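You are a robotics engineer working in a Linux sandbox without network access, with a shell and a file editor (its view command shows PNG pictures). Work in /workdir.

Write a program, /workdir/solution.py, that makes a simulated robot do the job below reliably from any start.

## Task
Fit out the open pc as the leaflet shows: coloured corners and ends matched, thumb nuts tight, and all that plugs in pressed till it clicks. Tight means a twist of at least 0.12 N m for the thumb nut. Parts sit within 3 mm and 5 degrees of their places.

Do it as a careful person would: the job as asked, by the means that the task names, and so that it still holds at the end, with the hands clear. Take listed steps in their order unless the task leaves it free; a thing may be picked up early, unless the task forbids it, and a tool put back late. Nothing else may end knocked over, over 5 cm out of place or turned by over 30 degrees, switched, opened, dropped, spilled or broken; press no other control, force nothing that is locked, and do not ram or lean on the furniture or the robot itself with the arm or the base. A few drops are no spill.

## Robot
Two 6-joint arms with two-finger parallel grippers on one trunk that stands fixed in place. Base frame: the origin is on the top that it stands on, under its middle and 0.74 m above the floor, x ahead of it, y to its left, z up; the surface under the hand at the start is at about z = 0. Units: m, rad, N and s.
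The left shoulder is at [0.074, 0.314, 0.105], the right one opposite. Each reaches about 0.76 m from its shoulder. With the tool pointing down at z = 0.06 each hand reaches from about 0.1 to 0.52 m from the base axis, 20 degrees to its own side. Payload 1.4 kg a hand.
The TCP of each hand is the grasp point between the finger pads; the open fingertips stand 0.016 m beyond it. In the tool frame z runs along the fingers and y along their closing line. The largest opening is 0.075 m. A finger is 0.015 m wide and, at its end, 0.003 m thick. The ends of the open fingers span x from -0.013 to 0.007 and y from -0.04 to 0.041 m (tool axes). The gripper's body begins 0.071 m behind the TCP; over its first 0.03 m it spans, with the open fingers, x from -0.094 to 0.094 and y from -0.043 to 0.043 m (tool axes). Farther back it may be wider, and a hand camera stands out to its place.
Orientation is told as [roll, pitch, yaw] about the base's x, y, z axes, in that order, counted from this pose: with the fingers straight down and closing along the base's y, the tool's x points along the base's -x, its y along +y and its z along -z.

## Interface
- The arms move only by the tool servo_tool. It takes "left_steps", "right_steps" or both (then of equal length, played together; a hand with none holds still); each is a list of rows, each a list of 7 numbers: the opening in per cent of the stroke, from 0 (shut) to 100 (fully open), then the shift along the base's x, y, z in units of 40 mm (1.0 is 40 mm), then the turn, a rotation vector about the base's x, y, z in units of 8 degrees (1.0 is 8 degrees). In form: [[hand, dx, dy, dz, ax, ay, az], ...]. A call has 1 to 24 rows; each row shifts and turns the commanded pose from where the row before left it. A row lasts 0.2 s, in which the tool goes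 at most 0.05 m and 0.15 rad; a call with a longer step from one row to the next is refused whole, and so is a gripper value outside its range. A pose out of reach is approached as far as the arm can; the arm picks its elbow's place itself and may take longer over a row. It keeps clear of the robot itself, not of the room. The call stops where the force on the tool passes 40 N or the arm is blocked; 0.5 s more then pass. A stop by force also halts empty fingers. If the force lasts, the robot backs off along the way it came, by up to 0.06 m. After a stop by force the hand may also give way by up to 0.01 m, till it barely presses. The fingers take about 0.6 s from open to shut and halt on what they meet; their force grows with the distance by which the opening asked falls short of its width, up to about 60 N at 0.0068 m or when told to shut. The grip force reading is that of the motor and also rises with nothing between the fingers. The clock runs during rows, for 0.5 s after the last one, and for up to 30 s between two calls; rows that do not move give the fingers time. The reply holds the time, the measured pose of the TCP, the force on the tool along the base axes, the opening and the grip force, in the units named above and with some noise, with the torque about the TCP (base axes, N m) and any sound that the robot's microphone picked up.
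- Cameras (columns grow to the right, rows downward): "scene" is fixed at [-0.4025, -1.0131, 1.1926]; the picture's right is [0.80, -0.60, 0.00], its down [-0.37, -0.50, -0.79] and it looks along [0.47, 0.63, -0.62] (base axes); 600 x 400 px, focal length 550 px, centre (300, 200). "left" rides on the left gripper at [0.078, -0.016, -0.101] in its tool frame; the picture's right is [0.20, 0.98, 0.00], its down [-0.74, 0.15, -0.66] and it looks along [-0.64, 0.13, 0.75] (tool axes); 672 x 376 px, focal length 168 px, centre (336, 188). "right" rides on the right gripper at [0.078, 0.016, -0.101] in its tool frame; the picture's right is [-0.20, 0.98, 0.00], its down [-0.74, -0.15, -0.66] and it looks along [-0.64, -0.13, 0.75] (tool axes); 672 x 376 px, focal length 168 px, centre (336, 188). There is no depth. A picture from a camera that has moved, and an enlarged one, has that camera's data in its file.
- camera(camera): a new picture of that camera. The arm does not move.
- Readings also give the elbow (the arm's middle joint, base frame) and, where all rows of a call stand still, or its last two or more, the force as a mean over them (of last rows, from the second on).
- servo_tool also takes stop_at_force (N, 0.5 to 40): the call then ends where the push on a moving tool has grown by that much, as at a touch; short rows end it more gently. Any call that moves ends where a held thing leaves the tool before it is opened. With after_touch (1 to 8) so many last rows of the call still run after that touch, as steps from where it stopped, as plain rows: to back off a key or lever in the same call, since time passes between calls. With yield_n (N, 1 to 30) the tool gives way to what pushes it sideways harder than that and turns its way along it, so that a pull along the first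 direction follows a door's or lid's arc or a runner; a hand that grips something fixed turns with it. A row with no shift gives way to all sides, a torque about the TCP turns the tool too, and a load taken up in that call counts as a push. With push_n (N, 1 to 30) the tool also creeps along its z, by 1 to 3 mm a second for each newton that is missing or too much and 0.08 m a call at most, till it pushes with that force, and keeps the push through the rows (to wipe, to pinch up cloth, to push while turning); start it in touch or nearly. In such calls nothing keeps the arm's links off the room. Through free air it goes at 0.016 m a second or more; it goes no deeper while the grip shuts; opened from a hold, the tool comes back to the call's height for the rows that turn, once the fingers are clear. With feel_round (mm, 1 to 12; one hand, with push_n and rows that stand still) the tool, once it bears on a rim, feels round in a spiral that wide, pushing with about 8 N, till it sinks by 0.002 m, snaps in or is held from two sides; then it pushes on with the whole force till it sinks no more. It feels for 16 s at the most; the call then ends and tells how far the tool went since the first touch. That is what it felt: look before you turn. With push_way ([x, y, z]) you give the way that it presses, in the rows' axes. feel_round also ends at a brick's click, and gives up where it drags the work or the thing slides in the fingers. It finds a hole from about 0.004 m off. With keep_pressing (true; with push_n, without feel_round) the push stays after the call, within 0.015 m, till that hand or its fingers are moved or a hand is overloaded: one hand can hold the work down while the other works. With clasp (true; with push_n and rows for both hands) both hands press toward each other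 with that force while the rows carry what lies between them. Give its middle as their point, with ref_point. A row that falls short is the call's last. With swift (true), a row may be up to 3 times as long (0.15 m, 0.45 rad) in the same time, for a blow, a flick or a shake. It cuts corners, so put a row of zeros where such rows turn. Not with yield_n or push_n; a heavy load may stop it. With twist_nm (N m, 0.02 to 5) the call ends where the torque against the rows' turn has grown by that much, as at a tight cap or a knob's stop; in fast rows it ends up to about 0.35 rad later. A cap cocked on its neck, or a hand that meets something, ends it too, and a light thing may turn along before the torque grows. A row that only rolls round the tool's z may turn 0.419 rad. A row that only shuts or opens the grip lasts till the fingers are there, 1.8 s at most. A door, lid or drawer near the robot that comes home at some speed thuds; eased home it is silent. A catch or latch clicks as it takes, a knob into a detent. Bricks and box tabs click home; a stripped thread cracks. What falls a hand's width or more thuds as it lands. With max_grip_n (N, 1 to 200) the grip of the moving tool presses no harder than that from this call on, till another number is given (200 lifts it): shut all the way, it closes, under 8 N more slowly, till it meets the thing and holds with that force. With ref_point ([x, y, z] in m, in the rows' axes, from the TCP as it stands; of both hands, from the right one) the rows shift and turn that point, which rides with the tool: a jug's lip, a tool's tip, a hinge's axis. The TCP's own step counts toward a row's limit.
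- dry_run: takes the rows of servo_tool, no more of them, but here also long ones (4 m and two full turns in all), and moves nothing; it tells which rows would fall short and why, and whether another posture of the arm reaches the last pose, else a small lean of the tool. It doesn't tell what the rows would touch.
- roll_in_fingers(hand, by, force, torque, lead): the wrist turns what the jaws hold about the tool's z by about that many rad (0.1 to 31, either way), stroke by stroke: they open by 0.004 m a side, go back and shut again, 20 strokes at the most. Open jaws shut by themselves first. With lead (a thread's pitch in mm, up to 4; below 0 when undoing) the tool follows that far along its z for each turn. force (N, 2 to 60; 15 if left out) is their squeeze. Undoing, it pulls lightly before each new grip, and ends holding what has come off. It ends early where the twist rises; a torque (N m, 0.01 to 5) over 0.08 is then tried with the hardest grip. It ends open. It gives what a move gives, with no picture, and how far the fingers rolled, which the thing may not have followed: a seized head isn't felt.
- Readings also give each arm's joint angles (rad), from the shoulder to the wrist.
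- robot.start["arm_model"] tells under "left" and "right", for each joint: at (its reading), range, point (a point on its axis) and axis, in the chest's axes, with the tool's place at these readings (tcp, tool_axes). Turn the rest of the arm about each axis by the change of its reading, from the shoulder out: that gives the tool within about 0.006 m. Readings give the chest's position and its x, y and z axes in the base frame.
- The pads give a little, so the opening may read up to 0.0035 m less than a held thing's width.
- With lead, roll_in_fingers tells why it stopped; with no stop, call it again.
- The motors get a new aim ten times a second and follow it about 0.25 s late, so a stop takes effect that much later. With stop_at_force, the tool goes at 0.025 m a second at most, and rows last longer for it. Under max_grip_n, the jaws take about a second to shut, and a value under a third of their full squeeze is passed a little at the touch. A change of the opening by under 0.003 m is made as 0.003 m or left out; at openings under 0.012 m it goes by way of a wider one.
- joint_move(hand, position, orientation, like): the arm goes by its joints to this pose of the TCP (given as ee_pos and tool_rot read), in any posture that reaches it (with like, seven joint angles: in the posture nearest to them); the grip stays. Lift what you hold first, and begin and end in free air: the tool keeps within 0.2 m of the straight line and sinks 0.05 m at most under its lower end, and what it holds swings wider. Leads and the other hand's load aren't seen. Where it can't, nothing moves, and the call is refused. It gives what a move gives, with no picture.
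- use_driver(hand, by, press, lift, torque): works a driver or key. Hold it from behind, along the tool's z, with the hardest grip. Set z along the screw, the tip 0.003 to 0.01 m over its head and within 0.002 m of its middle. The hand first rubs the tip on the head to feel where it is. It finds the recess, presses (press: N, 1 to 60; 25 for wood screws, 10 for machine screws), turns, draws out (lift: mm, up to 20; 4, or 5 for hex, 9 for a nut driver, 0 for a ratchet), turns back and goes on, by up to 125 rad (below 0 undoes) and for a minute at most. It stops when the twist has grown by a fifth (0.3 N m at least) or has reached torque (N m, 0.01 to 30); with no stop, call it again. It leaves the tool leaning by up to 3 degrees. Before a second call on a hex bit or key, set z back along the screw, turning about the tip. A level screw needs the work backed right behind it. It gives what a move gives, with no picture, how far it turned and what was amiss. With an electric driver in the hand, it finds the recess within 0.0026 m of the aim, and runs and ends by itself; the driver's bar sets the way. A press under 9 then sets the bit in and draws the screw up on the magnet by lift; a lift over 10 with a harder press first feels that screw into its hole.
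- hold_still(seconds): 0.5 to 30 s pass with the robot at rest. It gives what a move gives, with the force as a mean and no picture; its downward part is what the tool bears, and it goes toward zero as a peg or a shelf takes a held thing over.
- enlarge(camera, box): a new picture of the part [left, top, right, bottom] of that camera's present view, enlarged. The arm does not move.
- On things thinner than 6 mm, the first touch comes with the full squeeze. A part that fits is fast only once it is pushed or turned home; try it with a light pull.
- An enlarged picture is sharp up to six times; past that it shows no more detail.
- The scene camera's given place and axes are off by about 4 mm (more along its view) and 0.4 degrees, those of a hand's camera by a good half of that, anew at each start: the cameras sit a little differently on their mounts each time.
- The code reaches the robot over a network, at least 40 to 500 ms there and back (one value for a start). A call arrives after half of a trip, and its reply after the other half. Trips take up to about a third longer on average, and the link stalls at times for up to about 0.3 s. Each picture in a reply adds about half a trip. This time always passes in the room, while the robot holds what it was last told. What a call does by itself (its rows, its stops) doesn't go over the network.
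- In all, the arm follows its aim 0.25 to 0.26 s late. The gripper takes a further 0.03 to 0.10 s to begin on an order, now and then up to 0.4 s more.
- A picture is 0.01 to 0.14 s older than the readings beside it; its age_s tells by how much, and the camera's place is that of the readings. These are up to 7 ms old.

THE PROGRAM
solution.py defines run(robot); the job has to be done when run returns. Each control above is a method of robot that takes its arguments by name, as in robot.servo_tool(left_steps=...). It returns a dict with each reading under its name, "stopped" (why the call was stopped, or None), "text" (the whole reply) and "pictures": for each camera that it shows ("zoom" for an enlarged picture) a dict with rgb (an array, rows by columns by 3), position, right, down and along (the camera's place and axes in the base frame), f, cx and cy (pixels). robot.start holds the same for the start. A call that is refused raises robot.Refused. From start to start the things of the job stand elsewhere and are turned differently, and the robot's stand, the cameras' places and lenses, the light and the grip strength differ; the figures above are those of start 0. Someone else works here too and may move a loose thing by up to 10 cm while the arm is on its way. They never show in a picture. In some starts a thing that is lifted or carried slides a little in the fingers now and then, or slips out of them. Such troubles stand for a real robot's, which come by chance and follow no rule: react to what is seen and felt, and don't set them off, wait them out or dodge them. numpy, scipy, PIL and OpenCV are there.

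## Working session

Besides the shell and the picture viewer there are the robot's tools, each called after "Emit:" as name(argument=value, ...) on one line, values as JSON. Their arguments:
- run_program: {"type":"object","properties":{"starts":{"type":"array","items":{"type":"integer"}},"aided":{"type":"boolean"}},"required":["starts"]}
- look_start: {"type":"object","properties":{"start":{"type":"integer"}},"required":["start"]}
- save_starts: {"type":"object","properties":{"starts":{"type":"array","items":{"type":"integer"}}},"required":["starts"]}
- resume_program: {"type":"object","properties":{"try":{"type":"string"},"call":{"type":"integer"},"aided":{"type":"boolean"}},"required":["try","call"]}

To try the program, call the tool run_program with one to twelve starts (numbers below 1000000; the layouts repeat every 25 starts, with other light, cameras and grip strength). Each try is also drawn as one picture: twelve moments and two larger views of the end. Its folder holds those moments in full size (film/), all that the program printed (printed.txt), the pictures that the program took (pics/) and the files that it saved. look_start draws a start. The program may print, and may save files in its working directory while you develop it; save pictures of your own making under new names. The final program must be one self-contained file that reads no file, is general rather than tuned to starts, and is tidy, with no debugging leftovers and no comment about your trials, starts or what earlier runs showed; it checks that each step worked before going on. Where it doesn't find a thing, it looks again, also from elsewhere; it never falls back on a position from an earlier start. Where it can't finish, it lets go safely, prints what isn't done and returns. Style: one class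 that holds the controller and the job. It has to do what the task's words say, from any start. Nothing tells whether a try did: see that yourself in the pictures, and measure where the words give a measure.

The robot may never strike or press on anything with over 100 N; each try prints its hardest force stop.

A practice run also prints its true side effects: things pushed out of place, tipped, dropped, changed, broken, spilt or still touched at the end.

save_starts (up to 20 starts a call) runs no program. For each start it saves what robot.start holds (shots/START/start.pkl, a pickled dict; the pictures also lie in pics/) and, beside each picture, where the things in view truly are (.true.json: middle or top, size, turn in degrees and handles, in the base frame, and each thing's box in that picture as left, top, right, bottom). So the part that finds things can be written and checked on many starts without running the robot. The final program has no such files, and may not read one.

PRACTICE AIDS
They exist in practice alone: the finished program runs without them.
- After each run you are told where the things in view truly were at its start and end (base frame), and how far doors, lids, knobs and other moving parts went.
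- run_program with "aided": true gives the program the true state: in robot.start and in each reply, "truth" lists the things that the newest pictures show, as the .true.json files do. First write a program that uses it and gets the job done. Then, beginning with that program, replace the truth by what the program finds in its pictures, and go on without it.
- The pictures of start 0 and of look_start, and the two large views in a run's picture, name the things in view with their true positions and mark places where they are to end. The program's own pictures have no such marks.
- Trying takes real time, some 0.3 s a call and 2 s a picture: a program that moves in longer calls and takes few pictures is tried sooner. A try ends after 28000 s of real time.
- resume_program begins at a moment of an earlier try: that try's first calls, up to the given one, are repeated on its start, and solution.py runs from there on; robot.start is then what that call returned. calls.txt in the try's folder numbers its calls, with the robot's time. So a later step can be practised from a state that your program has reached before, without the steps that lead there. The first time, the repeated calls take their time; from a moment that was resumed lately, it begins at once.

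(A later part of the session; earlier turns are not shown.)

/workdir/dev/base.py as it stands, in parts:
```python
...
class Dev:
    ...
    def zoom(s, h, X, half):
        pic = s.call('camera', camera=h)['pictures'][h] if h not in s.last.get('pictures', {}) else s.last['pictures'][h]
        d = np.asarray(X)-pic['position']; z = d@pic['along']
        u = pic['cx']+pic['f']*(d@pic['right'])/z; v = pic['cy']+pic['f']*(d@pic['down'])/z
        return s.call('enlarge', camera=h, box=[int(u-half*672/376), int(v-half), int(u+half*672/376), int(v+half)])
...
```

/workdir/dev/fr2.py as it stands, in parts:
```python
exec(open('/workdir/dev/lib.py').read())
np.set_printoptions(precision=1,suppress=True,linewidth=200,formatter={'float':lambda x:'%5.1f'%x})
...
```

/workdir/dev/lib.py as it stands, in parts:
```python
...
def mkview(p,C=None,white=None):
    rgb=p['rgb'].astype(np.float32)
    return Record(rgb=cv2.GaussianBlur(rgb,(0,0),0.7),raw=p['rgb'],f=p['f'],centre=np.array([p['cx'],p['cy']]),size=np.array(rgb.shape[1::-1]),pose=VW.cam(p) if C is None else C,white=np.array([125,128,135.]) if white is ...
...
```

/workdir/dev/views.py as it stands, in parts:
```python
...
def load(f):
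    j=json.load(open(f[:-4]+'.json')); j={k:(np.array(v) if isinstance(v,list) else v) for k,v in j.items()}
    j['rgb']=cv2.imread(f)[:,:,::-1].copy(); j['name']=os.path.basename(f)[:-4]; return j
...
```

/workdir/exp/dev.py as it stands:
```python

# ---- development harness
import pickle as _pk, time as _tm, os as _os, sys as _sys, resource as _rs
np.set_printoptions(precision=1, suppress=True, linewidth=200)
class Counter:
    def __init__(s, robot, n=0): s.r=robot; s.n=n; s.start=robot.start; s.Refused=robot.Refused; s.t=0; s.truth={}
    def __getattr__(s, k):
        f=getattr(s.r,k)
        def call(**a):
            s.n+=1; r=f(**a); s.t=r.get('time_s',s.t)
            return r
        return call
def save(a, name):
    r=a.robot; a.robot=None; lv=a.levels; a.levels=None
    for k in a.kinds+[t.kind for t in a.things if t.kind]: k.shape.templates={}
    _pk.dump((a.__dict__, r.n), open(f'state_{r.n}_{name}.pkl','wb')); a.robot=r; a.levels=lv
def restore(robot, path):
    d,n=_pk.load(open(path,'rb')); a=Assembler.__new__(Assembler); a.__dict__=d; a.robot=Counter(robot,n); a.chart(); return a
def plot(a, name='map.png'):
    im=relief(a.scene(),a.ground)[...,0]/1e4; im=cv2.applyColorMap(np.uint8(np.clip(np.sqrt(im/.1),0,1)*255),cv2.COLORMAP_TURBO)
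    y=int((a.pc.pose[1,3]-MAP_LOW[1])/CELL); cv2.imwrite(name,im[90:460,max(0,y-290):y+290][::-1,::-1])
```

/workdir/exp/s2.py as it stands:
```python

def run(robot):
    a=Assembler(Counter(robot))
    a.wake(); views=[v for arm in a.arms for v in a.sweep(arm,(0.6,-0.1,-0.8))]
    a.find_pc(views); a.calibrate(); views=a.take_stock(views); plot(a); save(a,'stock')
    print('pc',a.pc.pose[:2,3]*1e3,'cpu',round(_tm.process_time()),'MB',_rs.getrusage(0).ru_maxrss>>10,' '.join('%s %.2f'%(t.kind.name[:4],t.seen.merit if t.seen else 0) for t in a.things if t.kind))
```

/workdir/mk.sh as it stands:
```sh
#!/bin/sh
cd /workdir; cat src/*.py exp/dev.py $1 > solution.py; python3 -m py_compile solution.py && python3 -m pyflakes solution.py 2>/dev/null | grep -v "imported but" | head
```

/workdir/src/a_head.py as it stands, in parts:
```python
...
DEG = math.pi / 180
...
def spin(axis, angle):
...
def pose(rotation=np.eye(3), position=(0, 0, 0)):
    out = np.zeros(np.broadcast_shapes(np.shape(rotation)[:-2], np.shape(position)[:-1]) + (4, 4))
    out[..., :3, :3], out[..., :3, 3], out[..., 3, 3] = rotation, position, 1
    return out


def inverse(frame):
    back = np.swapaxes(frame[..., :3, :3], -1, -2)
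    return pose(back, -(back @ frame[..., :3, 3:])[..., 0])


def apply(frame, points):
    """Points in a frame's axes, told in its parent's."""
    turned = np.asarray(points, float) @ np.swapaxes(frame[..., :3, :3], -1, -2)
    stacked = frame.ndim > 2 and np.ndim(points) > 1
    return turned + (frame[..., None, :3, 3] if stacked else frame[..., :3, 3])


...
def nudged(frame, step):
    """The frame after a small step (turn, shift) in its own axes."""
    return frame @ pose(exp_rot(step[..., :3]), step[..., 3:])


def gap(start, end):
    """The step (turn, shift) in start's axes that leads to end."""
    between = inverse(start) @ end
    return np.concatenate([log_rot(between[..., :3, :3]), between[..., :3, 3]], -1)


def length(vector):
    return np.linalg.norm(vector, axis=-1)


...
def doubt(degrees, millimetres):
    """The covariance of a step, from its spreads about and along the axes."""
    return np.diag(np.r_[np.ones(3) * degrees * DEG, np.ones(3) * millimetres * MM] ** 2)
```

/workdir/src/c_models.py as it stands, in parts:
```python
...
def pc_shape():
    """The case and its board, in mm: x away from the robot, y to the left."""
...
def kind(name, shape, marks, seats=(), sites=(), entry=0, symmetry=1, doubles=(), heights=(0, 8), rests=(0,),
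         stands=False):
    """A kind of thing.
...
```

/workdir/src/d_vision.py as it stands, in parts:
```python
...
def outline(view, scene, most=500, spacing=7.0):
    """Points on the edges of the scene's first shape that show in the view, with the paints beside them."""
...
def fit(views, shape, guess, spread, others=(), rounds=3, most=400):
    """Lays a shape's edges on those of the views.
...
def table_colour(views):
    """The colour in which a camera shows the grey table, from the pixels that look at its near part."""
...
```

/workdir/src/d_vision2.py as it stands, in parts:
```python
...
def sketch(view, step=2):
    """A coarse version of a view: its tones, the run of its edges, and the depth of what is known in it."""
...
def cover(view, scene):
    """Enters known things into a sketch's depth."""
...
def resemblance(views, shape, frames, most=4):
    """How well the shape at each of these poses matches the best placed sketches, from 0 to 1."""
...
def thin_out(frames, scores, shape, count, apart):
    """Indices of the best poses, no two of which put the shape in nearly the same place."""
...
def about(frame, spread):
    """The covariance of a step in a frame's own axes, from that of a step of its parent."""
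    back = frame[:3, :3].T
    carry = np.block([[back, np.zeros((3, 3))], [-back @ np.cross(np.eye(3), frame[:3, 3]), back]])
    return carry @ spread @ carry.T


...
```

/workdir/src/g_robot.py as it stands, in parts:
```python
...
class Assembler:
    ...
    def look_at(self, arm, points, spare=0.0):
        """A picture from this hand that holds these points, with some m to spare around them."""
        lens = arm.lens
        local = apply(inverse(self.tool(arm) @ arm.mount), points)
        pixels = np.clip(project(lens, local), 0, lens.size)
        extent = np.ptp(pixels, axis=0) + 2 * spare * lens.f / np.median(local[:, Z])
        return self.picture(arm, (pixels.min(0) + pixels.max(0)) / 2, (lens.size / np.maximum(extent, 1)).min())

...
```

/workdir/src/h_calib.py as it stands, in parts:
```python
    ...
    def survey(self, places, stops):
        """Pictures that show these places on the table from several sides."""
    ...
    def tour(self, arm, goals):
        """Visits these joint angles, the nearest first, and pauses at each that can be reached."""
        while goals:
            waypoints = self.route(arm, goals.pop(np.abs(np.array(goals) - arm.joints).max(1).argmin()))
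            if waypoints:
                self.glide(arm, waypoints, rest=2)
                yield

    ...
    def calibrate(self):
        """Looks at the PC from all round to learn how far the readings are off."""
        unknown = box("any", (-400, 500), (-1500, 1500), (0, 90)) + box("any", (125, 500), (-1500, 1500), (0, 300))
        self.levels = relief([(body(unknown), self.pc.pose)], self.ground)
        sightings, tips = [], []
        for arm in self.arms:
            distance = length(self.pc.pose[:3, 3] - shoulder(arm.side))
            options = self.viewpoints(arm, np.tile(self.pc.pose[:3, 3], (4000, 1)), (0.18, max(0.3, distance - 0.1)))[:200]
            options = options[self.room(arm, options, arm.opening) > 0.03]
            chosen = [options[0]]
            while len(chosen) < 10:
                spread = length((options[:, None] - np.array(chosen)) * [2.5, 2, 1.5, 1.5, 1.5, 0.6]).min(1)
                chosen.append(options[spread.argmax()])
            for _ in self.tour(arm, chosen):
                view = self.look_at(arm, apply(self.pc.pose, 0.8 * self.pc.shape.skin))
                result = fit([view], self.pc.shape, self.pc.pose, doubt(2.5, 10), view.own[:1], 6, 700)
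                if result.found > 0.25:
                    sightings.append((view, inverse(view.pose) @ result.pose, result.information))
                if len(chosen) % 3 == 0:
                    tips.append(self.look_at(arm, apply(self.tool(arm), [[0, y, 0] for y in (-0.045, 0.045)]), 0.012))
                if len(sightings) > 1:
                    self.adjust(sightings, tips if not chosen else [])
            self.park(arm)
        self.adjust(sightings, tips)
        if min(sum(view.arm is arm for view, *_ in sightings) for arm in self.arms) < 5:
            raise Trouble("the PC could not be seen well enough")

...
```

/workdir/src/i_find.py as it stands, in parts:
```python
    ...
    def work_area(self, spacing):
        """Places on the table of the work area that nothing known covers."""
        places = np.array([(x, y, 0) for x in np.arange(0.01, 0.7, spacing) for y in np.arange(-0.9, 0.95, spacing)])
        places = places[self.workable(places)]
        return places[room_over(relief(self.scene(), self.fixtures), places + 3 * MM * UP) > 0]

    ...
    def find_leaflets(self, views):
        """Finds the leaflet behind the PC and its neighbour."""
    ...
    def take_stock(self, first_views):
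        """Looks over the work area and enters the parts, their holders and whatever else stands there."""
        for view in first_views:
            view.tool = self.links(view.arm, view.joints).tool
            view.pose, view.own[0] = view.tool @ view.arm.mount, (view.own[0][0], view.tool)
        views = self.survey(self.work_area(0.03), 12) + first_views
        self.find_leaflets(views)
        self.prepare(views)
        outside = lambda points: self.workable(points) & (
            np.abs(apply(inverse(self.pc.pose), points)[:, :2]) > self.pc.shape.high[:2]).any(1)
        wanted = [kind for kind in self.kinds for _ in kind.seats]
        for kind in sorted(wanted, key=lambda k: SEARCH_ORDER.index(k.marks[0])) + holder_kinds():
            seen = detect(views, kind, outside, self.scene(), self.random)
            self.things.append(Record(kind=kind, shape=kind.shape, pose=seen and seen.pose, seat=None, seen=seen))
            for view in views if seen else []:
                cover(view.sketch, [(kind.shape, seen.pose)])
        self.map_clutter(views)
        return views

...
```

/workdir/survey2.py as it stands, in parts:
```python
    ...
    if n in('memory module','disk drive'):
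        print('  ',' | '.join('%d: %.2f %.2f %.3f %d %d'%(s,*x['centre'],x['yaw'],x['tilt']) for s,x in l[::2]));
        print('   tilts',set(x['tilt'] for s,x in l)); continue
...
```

Emit:
run_program(starts=[0,1,3,11])

```text
start 0: the program ran to its end; ended at 179 s after 117 calls; force stops 0; side effects: none; picture: runs/019_start0/film.png
truly, at the start (base frame, m): processor middle [0.266, -0.085, 0.023], turned -94.0 degrees; large heat sink middle [0.41, -0.112, 0.018], turned -90.0 degrees; white case fan middle [0.254, -0.191, 0.036], turned -94.0 degrees; power supply middle [0.502, -0.119, 0.028], turned -2.0 degrees; thumb nut middle [0.201, 0.102, 0.008], turned 88.0 degrees; thumb nut middle [0.42, -0.264, 0.008], turned -79.0 degrees; thumb nut middle [0.107, 0.056, 0.008], turned -118.0 degrees; small heat sink middle [0.383, -0.207, 0.01], turned -91.0 degrees; memory module middle [0.212, 0.428, 0.029], turned -93.0 degrees; memory module middle [0.256, 0.425, 0.029], turned -93.0 degrees; graphics card middle [0.352, 0.421, 0.043], turned -93.0 degrees; network card middle [0.573, 0.384, 0.006], turned 8.0 degrees; disk drive middle [0.4, 0.418, 0.046], turned -93.0 degrees; disk drive middle [0.445, 0.415, 0.046], turned -93.0 degrees; plus key cap middle [0.424, -0.331, 0.006], turned -82.0 degrees; num lock key cap middle [0.348, -0.334, 0.006], turned -108.0 degrees
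truly, at the end (base frame, m): processor middle [0.266, -0.085, 0.023], turned -94.0 degrees; large heat sink middle [0.41, -0.112, 0.018], turned -90.0 degrees; white case fan middle [0.254, -0.191, 0.036], turned -94.0 degrees; power supply middle [0.502, -0.119, 0.028], turned -2.0 degrees; thumb nut middle [0.201, 0.102, 0.008], turned 88.0 degrees; thumb nut middle [0.42, -0.264, 0.008], turned -79.0 degrees; thumb nut middle [0.107, 0.056, 0.008], turned -118.0 degrees; thumb nut middle [0.215, -0.149, 0.011], turned -163.0 degrees; red cooler fan middle [0.616, -0.173, 0.008], turned 65.0 degrees; small heat sink middle [0.383, -0.207, 0.01], turned -91.0 degrees; memory module middle [0.212, 0.428, 0.029], turned -93.0 degrees; memory module middle [0.256, 0.425, 0.029], turned -93.0 degrees; graphics card middle [0.352, 0.421, 0.043], turned -93.0 degrees; network card middle [0.573, 0.384, 0.006], turned 8.0 degrees; disk drive middle [0.4, 0.418, 0.046], turned -93.0 degrees; disk drive middle [0.445, 0.415, 0.046], turned -93.0 degrees
pc [362.2 124.5] cpu 33 MB 324 red  0.27 memo 0.52 memo 0.47 smal 0.37 netw 0.46 larg 0.42 powe 0.31 case 0.40 grap 0.31 proc 0.18 thum 0.44 thum 0.41 thum 0.35 thum 0.33 disk 0.42 disk 0.40 slot 0.33 pegg 0.48

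start 1: the program crashed; ended at 119 s after 79 calls; force stops 0; side effects: none; picture: runs/019_start1/film.png
truly, at the start (base frame, m): processor middle [0.268, -0.392, 0.023], turned -93.0 degrees; large heat sink middle [0.151, -0.414, 0.018], turned 149.0 degrees; white case fan middle [0.259, -0.498, 0.036], turned -93.0 degrees; power supply middle [0.531, -0.41, 0.028], turned 94.0 degrees; thumb nut middle [0.397, -0.433, 0.008], turned 21.0 degrees; thumb nut middle [0.188, -0.262, 0.008], turned 24.0 degrees; thumb nut middle [0.187, -0.015, 0.008], turned 88.0 degrees; thumb nut middle [0.332, -0.406, 0.016], turned 81.0 degrees; red cooler fan middle [0.533, -0.504, 0.008], turned 179.0 degrees; small heat sink middle [0.392, -0.381, 0.01], turned 135.0 degrees; memory module middle [0.206, 0.185, 0.029], turned -104.0 degrees; memory module middle [0.248, 0.174, 0.029], turned -104.0 degrees; graphics card middle [0.342, 0.151, 0.043], turned -104.0 degrees; network card middle [0.291, 0.26, 0.017], turned -78.0 degrees; disk drive middle [0.388, 0.138, 0.046], turned -104.0 degrees; disk drive middle [0.433, 0.127, 0.046], turned -104.0 degrees
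truly, at the end (base frame, m): processor middle [0.268, -0.392, 0.023], turned -93.0 degrees; large heat sink middle [0.151, -0.414, 0.018], turned 149.0 degrees; white case fan middle [0.259, -0.498, 0.036], turned -93.0 degrees; power supply middle [0.531, -0.41, 0.028], turned 94.0 degrees; thumb nut middle [0.397, -0.433, 0.008], turned 21.0 degrees; thumb nut middle [0.332, -0.406, 0.016], turned 81.0 degrees; red cooler fan middle [0.533, -0.504, 0.008], turned 179.0 degrees; small heat sink middle [0.392, -0.381, 0.01], turned 135.0 degrees; memory module middle [0.206, 0.185, 0.029], turned -104.0 degrees; memory module middle [0.248, 0.174, 0.029], turned -104.0 degrees; graphics card middle [0.342, 0.151, 0.043], turned -104.0 degrees; network card middle [0.291, 0.26, 0.017], turned -78.0 degrees; disk drive middle [0.388, 0.138, 0.046], turned -104.0 degrees; disk drive middle [0.433, 0.127, 0.046], turned -104.0 degrees; purple usb lead middle [0.212, 0.46, 0.003]; pegged foam holder middle [0.287, -0.449, 0.01], turned -93.0 degrees
Traceback (most recent call last):
  File "solution.py", line 1548, in run
    a.find_pc(views); a.calibrate(); views=a.take_stock(views); plot(a); save(a,'stock')
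                      ~~~~~~~~~~~^^
  File "solution.py", line 1430, in calibrate
    raise Trouble("the PC could not be seen well enough")
<run_path>.Trouble: the PC could not be seen well enough

start 3: the program ran to its end; ended at 178 s after 116 calls; force stops 0; side effects: none; picture: runs/019_start3/film.png
truly, at the start (base frame, m): processor middle [0.252, -0.049, 0.023], turned -93.0 degrees; large heat sink middle [0.415, -0.079, 0.018], turned -102.0 degrees; white case fan middle [0.242, -0.154, 0.036], turned -93.0 degrees; power supply middle [0.619, -0.14, 0.028], turned 2.0 degrees; thumb nut middle [0.307, -0.214, 0.012], turned -130.0 degrees; thumb nut middle [0.17, -0.036, 0.008], turned -68.0 degrees; thumb nut middle [0.145, -0.172, 0.008], turned 17.0 degrees; thumb nut middle [0.204, -0.271, 0.008], turned 94.0 degrees; red cooler fan middle [0.123, 0.119, 0.008], turned -161.0 degrees; small heat sink middle [0.384, -0.201, 0.01], turned -121.0 degrees; memory module middle [0.307, 0.491, 0.029], turned -87.0 degrees; memory module middle [0.351, 0.493, 0.029], turned -87.0 degrees; graphics card middle [0.236, 0.392, 0.008], turned -14.0 degrees; network card middle [0.181, 0.483, 0.006], turned 180.0 degrees; disk drive middle [0.494, 0.501, 0.046], turned -87.0 degrees; disk drive middle [0.54, 0.504, 0.046], turned -87.0 degrees
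truly, at the end (base frame, m): processor middle [0.252, -0.049, 0.023], turned -93.0 degrees; large heat sink middle [0.415, -0.079, 0.018], turned -102.0 degrees; white case fan middle [0.242, -0.154, 0.036], turned -93.0 degrees; power supply middle [0.619, -0.14, 0.028], turned 2.0 degrees; thumb nut middle [0.307, -0.214, 0.012], turned -130.0 degrees; thumb nut middle [0.17, -0.036, 0.008], turned -68.0 degrees; thumb nut middle [0.145, -0.172, 0.008], turned 17.0 degrees; thumb nut middle [0.204, -0.271, 0.008], turned 94.0 degrees; red cooler fan middle [0.123, 0.119, 0.008], turned -161.0 degrees; small heat sink middle [0.384, -0.201, 0.01], turned -121.0 degrees; memory module middle [0.307, 0.491, 0.029], turned -87.0 degrees; memory module middle [0.351, 0.493, 0.029], turned -87.0 degrees; graphics card middle [0.236, 0.392, 0.008], turned -14.0 degrees; network card middle [0.181, 0.483, 0.006], turned 180.0 degrees; disk drive middle [0.494, 0.501, 0.046], turned -87.0 degrees; disk drive middle [0.54, 0.504, 0.046], turned -87.0 degrees
pc [367.4 166.1] cpu 33 MB 318 red  0.53 memo 0.55 memo 0.52 smal 0.40 netw 0.53 larg 0.27 powe 0.36 case 0.43 grap 0.31 proc 0.18 thum 0.39 thum 0.42 thum 0.40 thum 0.35 disk 0.39 disk 0.37 slot 0.38 pegg 0.46

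start 11: the program ran to its end; ended at 174 s after 120 calls; force stops 0; side effects: none; picture: runs/019_start11/film.png
truly, at the start (base frame, m): processor middle [0.261, 0.146, 0.023], turned -90.0 degrees; large heat sink middle [0.401, 0.146, 0.018], turned -91.0 degrees; power supply middle [0.519, 0.106, 0.028], turned 111.0 degrees; thumb nut middle [0.055, 0.167, 0.008], turned 91.0 degrees; thumb nut middle [0.176, 0.298, 0.008], turned -180.0 degrees; thumb nut middle [0.661, 0.1, 0.008], turned -8.0 degrees; red cooler fan middle [0.393, 0.006, 0.008], turned -73.0 degrees; small heat sink middle [0.502, -0.016, 0.01], turned 179.0 degrees; memory module middle [0.236, 0.616, 0.029], turned -91.0 degrees; memory module middle [0.28, 0.616, 0.029], turned -91.0 degrees; graphics card middle [0.17, 0.617, 0.008], turned -112.0 degrees; network card middle [0.164, 0.48, 0.006], turned 7.0 degrees; disk drive middle [0.424, 0.615, 0.046], turned -91.0 degrees; disk drive middle [0.47, 0.614, 0.046], turned -91.0 degrees; number pad middle [0.366, -0.29, 0.008], turned -90.0 degrees; open pc middle [0.368, 0.37, 0.02], turned -90.0 degrees
truly, at the end (base frame, m): processor middle [0.261, 0.146, 0.023], turned -90.0 degrees; large heat sink middle [0.401, 0.146, 0.018], turned -91.0 degrees; white case fan middle [0.257, 0.04, 0.036], turned -90.0 degrees; power supply middle [0.519, 0.106, 0.028], turned 111.0 degrees; thumb nut middle [0.055, 0.167, 0.008], turned 91.0 degrees; thumb nut middle [0.176, 0.298, 0.008], turned -180.0 degrees; thumb nut middle [0.187, 0.133, 0.008], turned 177.0 degrees; thumb nut middle [0.661, 0.1, 0.008], turned -8.0 degrees; red cooler fan middle [0.393, 0.006, 0.008], turned -73.0 degrees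; small heat sink middle [0.502, -0.016, 0.01], turned 179.0 degrees; memory module middle [0.236, 0.616, 0.029], turned -91.0 degrees; memory module middle [0.28, 0.616, 0.029], turned -91.0 degrees; graphics card middle [0.17, 0.617, 0.008], turned -112.0 degrees; network card middle [0.164, 0.48, 0.006], turned 7.0 degrees; disk drive middle [0.424, 0.615, 0.046], turned -91.0 degrees; disk drive middle [0.47, 0.614, 0.046], turned -91.0 degrees
pc [367.6 376.2] cpu 32 MB 328 red  0.46 memo 0.38 memo 0.46 smal 0.37 netw 0.53 larg 0.24 powe 0.40 case 0.38 grap 0.35 proc 0.12 thum 0.45 thum 0.39 thum 0.34 thum 0.34 disk 0.36 disk 0.35 slot 0.34 pegg 0.43
```

```bash
cd /workdir && ls runs/019_start0 && python3 -c "
import cv2,numpy as np,glob
ims=[cv2.imread(f'runs/019_start{s}/map.png') for s in (0,3,11)]
w=max(i.shape[1] for i in ims); ims=[np.pad(i,((0,4),(0,w-i.shape[1]),(0,0))) for i in ims]+[np.zeros((374,w,3),np.uint8)]
cv2.imwrite('/tmp/b.png',np.vstack([np.hstack(ims[:2]),np.hstack(ims[2:])]))
fs=sorted(glob.glob('runs/019_start1/pics/*zoom.png')); print(len(fs))
ims=[cv2.resize(cv2.imread(f)[::-1,::-1],None,fx=.3,fy=.3,interpolation=cv2.INTER_AREA) for f in fs]
while len(ims)%6: ims.append(0*ims[0])
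cv2.imwrite('/tmp/a.png',np.vstack([np.hstack(ims[i:i+6]) for i in range(0,len(ims),6)]))"
```

```text
calls.txt
film
film.png
map.png
pics
printed.txt
solution.py
state_117_stock.pkl
40
```

View /tmp/b.png

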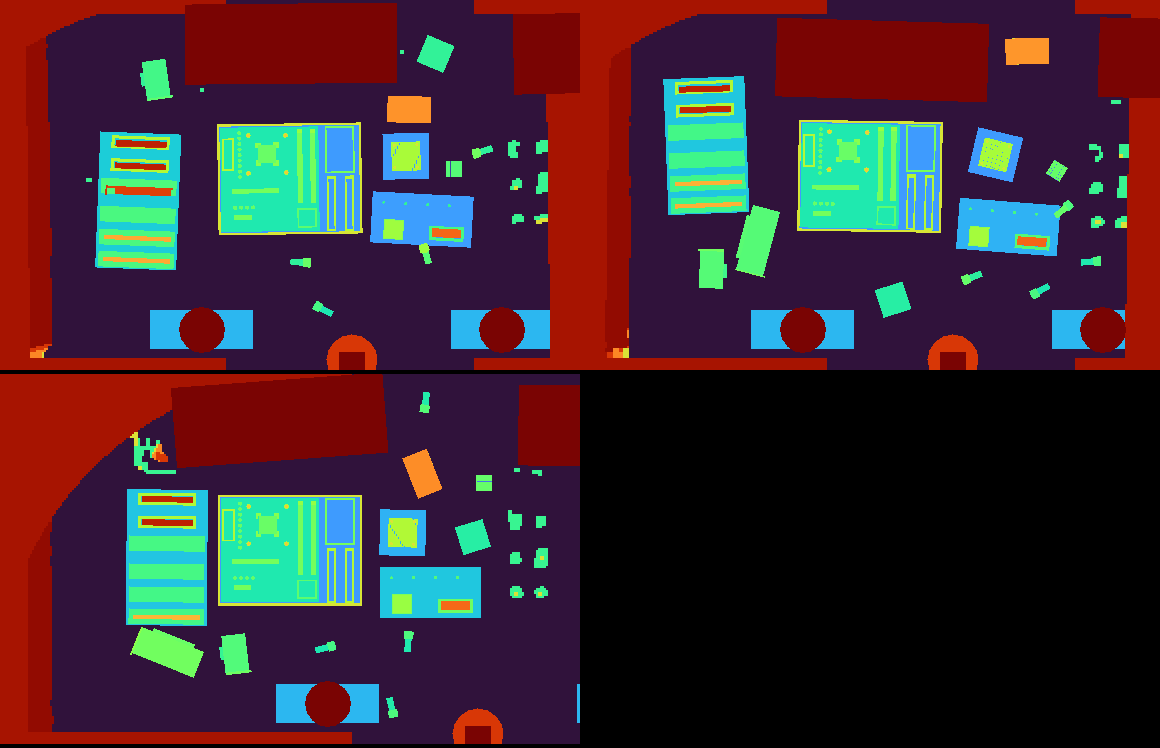

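View /tmp/a.png

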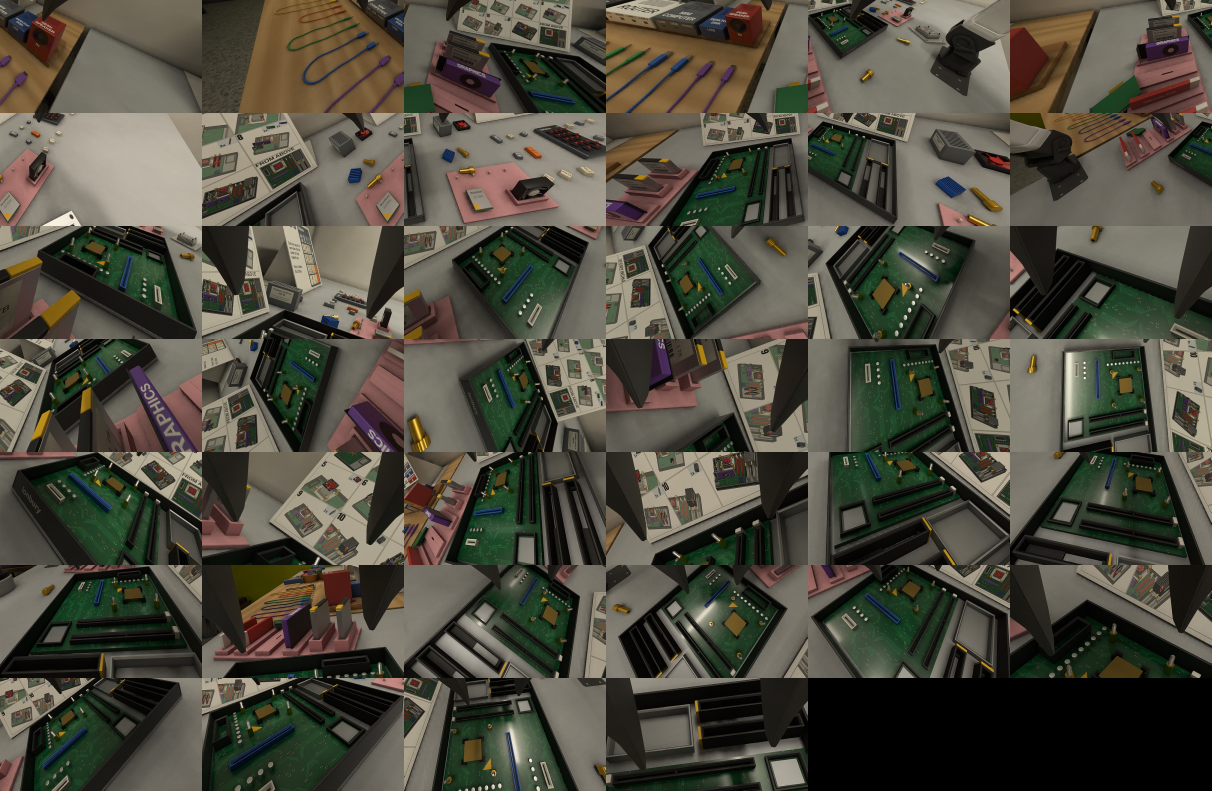

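```bash
cd /workdir && cat >> src/d_vision2.py <<'EOF'


def home_in(view, shape, guess, spread, others, random, enough=0.45):
    """Fits a shape to one view; where its edges are not found at once, searches as far as spread allows."""
    best = fit([view], shape, guess, spread, others, 5)
    if best.found < enough:
        coarse = sketch(view, 4)
        cover(coarse, others)
        scale = np.linalg.cholesky(spread).T
        steps = random.normal(size=(1500, 6)) * 1.2
        for keep, sway in ((60, 0.45), (40, 0.3), (20, 0.2), (10, 0.12), (3, 0)):
            frames = nudged(guess, steps @ scale)
            scores = resemblance([coarse], shape, frames) * np.exp(-0.008 * (steps ** 2).sum(1))
            kept = thin_out(frames, scores, shape, keep, 0.03 * length(shape.high - shape.low))
            steps = np.r_[steps[kept], np.repeat(steps[kept], 14, 0) + random.normal(size=(14 * len(kept), 6)) * sway]
        best = max([best] + [fit([view], shape, frame, spread / 9, others, 5) for frame in frames[kept]],
                   key=lambda result: result.found)
    return best
EOF
cat > dev/t.py <<'EOF'
exec(open('/workdir/dev/lib.py').read())
import time
fs=sorted(glob.glob('runs/019_start1/pics/*zoom.png')); V=[mkview(VW.load(f)) for f in fs]
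for v in V: v.rgb=v.rgb.astype(np.uint8)
W=[table_colour(V[:6]),table_colour(V[6:12])]; print(W)
pc=pc_shape(); P=pose(np.eye(3),[.368,-.17,0]); rnd=np.random.default_rng(0); ims=[]
for k,v in enumerate(V):
    v.white=W[0 if k<6 or 12<=k<26 else 1]
    if k<12 and k not in (2,9): continue
    sp=about(inverse(v.pose)@P,doubt(2.5,8))+doubt(1,8)
    t0=time.time(); a=fit([v],pc,P,doubt(2.5,10),[],6,700); t1=time.time(); b=home_in(v,pc,P,sp,[],rnd)
    print(k,'%.2f %.2f'%(a.found,b.found),gap(P,b.pose)*np.repeat([1/DEG,1e3],3),'%.1f %.1f'%(t1-t0,time.time()-t1))
EOF
python3 dev/t.py
```

```text
[array([119., 116., 104.], dtype=float32), array([112., 108.,  98.], dtype=float32)]
2 0.41 0.34 [-0.7  -0.12 -1.76  0.61 27.14 -4.4 ] 0.1 0.3
9 0.12 0.54 [-1.28 -4.54  2.59 18.91 45.24 11.37] 0.1 0.1
12 0.32 0.45 [-1.04 -2.32 -1.35  0.03 35.69  7.1 ] 0.1 0.3
13 0.60 0.51 [-0.66 -2.33 -0.95  6.22  9.72  1.13] 0.0 0.0
14 0.42 0.43 [-1.04 -1.41 -1.64 -1.19 30.2   8.96] 0.1 0.3
15 0.55 0.55 [-0.89  0.37 -1.51 -7.49 30.04  7.47] 0.1 0.1
16 0.23 0.43 [-1.49 -0.97 -1.41  0.61 32.93 10.36] 0.1 0.3
17 0.40 0.39 [-1.53 -1.23 -1.33  0.48 33.5  10.56] 0.1 0.3
18 0.29 0.41 [-0.72 -2.34 -1.22  1.63 37.3   9.69] 0.1 0.3
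19 0.44 0.43 [-0.78 -1.1  -1.01 -3.05 31.79 12.56] 0.1 0.3
20 0.32 0.45 [-0.45 -2.05 -0.66  0.07 33.32 14.26] 0.1 0.1
21 0.21 0.27 [ 1.14 -4.82  0.5  20.91 29.64 -2.52] 0.0 0.2
22 0.48 0.49 [-0.57 -1.68 -1.22 -1.53 30.   11.96] 0.1 0.1
23 0.19 0.40 [-0.36 -1.66 -1.11  5.37 33.22 11.13] 0.1 0.3
24 0.56 0.56 [-0.85 -0.79 -1.4  -5.72 27.92  8.28] 0.1 0.3
25 0.48 0.48 [-0.67 -0.34 -1.16  9.19 -1.61  3.41] 0.0 0.0
26 0.22 0.22 [ 3.13 -2.18  3.05 10.09  8.81  4.68] 0.1 0.5
27 0.19 0.36 [-1.1  -1.86  2.27 10.4  41.04 10.47] 0.1 0.3
28 0.12 0.24 [ 1.14 -2.54  2.42 12.14 36.31 23.53] 0.1 0.4
29 0.40 0.47 [ 2.57 -4.48  2.81  9.71 67.45  8.33] 0.1 0.4
30 0.35 0.35 [ 1.06 -3.33  1.97 17.4  -0.55 -0.2 ] 0.1 0.4
31 0.29 0.38 [-0.83 -4.09  0.18 11.74 20.49  5.12] 0.1 0.3
32 0.28 0.38 [ 5.26 -2.49  2.51 -1.52 74.85  8.35] 0.1 0.3
33 0.19 0.38 [ 5.82 -0.97  3.   -5.4  71.37 -5.27] 0.1 0.3
34 0.18 0.52 [ 2.61 -3.97  2.52 12.16 64.67  1.45] 0.1 0.3
35 0.23 0.21 [ 0.95 -2.09  0.88 12.95 15.76  2.78] 0.1 0.3
36 0.18 0.47 [ 1.19 -3.9   1.75  7.98 57.86 21.09] 0.1 0.3
37 0.11 0.34 [ 2.18 -2.71  2.89  3.93 64.15  8.72] 0.1 0.3
38 0.14 0.32 [ 3.26 -1.17  3.66  8.09 49.74  5.65] 0.1 0.3
39 0.10 0.27 [ 2.26  0.03 -0.01 12.24 50.21  4.65] 0.1 0.3
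```

```bash
cd /workdir && sed -i 's/P=pose(np.eye(3),\[.368,-.17,0\])/P=pose(np.eye(3),[.368,-.14,0])/; s/doubt(2.5,8))+doubt(1,8)/doubt(3,14))+doubt(1,10)/; s/if k<12 and k not in (2,9): continue/if k<26 and k not in (2,9,16,18) or k in(28,30,31,35,39): continue/; s/print(k,.%.2f %.2f.%(a.found,b.found)/s=sketch(v,4); print(k,"%.2f %.2f look %.2f %.2f"%(a.found,b.found,*resemblance([s],pc,np.array([a.pose,b.pose])))/' dev/t.py && python3 dev/t.py
```

```text
[array([119., 116., 104.], dtype=float32), array([112., 108.,  98.], dtype=float32)]
2 0.42 0.42 look 0.18 0.18 [ 0.69 -1.24 -1.67 -6.56  9.39  2.99] 0.1 0.3
9 0.54 0.54 look 0.33 0.33 [-1.38 -4.6   2.6  18.83 15.18 11.53] 0.1 0.1
16 0.43 0.43 look 0.32 0.32 [-1.55 -0.94 -1.46  0.58  3.02 10.46] 0.1 0.4
18 0.41 0.41 look 0.20 0.20 [-0.73 -2.3  -1.26  1.55  7.46  9.79] 0.1 0.3
26 0.47 0.48 look 0.28 0.29 [-1.2  -6.32  2.07 15.07 14.02  1.35] 0.1 0.1
27 0.45 0.46 look 0.05 0.05 [-1.06 -5.97  2.25 15.02 14.14  1.76] 0.1 0.1
29 0.35 0.49 look 0.08 0.31 [ 2.43 -4.71  2.8   9.63 37.39  8.28] 0.1 0.3
32 0.19 0.46 look 0.11 0.29 [ 2.98 -2.9   2.67 -0.86 44.49  9.99] 0.1 0.4
33 0.23 0.44 look 0.10 0.24 [ 2.59 -2.23  2.72 -4.41 42.44 -4.49] 0.1 0.3
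34 0.20 0.52 look 0.13 0.32 [ 2.21 -4.    2.44 12.04 34.72  1.38] 0.1 0.1
36 0.29 0.49 look 0.18 0.32 [ 0.94 -4.02  1.63  8.01 28.01 21.25] 0.1 0.1
37 0.18 0.43 look 0.11 0.38 [ 2.16 -2.4   1.99  2.85 34.8   9.19] 0.1 0.4
38 0.40 0.40 look 0.24 0.24 [ 0.98 -4.31  2.5   7.51 20.14  3.99] 0.1 0.4
```

```bash
cd /workdir && python3 - <<'EOF'
s=open('src/h_calib.py').read()
old=s[s.index("            for _ in self.tour(arm, chosen):"):s.index("                if len(chosen) % 3 == 0:")]
new='''            for _ in self.tour(arm, chosen):
                view = self.look_at(arm, apply(self.pc.pose, 0.8 * self.pc.shape.skin))
                unsure = 1 if sum(seen.arm is arm for seen, *_ in sightings) < 3 else 0.15
                spread = about(inverse(view.pose) @ self.pc.pose, doubt(3, 14)) + doubt(1, 10)
                result = home_in(view, self.pc.shape, self.pc.pose, unsure * spread, view.own, self.random)
                if result.found > 0.32:
                    sightings.append((view, inverse(view.pose) @ result.pose, result.information))
'''
s=s.replace(old,new)
open('src/h_calib.py','w').write(s)
s=open('src/i_find.py').read()
s=s.replace('''        views = self.survey(self.work_area(0.03), 12) + first_views
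        self.find_leaflets(views)
''','''        views = self.survey(self.work_area(0.03), 12) + first_views
        return self.read_stock(views)

    def read_stock(self, views):
        self.find_leaflets(views)
''')
open('src/i_find.py','w').write(s)
s=open('exp/dev.py').read()
s+='''def keep_views(a):
    rs=a.read_stock
    def f(views):
        del a.read_stock; a.views=views; save(a,'views'); del a.views; return rs(views)
    a.read_stock=f
'''
open('exp/dev.py','w').write(s)
EOF
sed -i 's/a=Assembler(Counter(robot))/a=Assembler(Counter(robot)); keep_views(a)/' exp/s2.py; ./mk.sh exp/s2.py
cat > dev/all.py <<'EOF'
import glob,sys,pickle,json,os,time
exec(compile(''.join(open(f).read() for f in sorted(glob.glob('/workdir/src/*.py')))+open('/workdir/exp/dev.py').read(),'/tmp/all.py','exec'))
open('/tmp/all.py','w').write(''.join(open(f).read() for f in sorted(glob.glob('/workdir/src/*.py')))+open('/workdir/exp/dev.py').read())
class Dummy: start=None; Refused=Exception
def load(pattern): return restore(Dummy(),sorted(glob.glob('/workdir/runs/'+pattern))[-1])
def draw(view,scene,most=3000,im=None,gamma=0.7,spacing=3,col=(255,0,255)):
    im=(255*(view.rgb/255.)**gamma).astype(np.uint8) if im is None else im
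    for p in outline(view,[(s,inverse(view.pose)@f) for s,f in scene],most,spacing).pixels: im[int(p[1]),int(p[0])]=col
    return im
def grid(ims,cols=3,name='/tmp/b.png',sc=1):
    ims=list(ims)
    while len(ims)%cols: ims.append(0*ims[0])
    im=np.vstack([np.hstack(ims[i:i+cols]) for i in range(0,len(ims),cols)])
    cv2.imwrite(name,(im if sc==1 else cv2.resize(im,None,fx=sc,fy=sc,interpolation=cv2.INTER_AREA))[...,::-1])
def truth(start):
    T=[]
    for f in glob.glob(f'/workdir/shots/{start%25}/pics/*.true.json'):
        T+=[t for t in json.load(open(f))['things'] if not any(u['name']==t['name'] and u['centre']==t['centre'] for u in T)]
    return T
def check(a,start):
    T=truth(start); out=[]; P=[t for t in a.things if t.kind and t.pose is not None]
    A=[];B=[]
    for t in P:
        c=[u['centre'] for u in T if u['name'].endswith(t.kind.name)]; m=apply(t.pose,t.shape.middle)
        if c and length(np.array(c)-m).min()<.05: A.append(m); B.append(c[length(np.array(c)-m).argmin()])
    A=np.array(A);B=np.array(B); s=least_squares(lambda x:(apply(pose(spin(Z,x[0]),[x[1],x[2],0]),A)-B).ravel(),[0,0,0],loss='soft_l1',f_scale=.003).x; W=pose(spin(Z,s[0]),[s[1],s[2],0])
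    for t in a.things:
        if not t.kind: out.append('leaf%s'%np.round((inverse(a.pc.pose)@t.pose)[:2,3]*1e3)); continue
        if t.pose is None: out.append(t.kind.name[:4]+' NONE'); continue
        c=[u['centre'] for u in T if u['name'].endswith(t.kind.name)]; m=apply(W@t.pose,t.shape.middle); e=length(np.array(c)-m).min()*1e3 if c else 999
        if 'holder' in t.kind.name: out.append('%s %d'%(t.kind.name[:4],math.atan2(t.pose[1,0],t.pose[0,0])/DEG)); continue
        if e>7 or t.seen.merit<.15: out.append('%s %.2f %s'%(t.kind.name[:4],t.seen.merit,'%.0f'%e if e<30 else np.round(m*1e3)))
    print(start,' | '.join(out))
EOF
```

```text
(no output)
```

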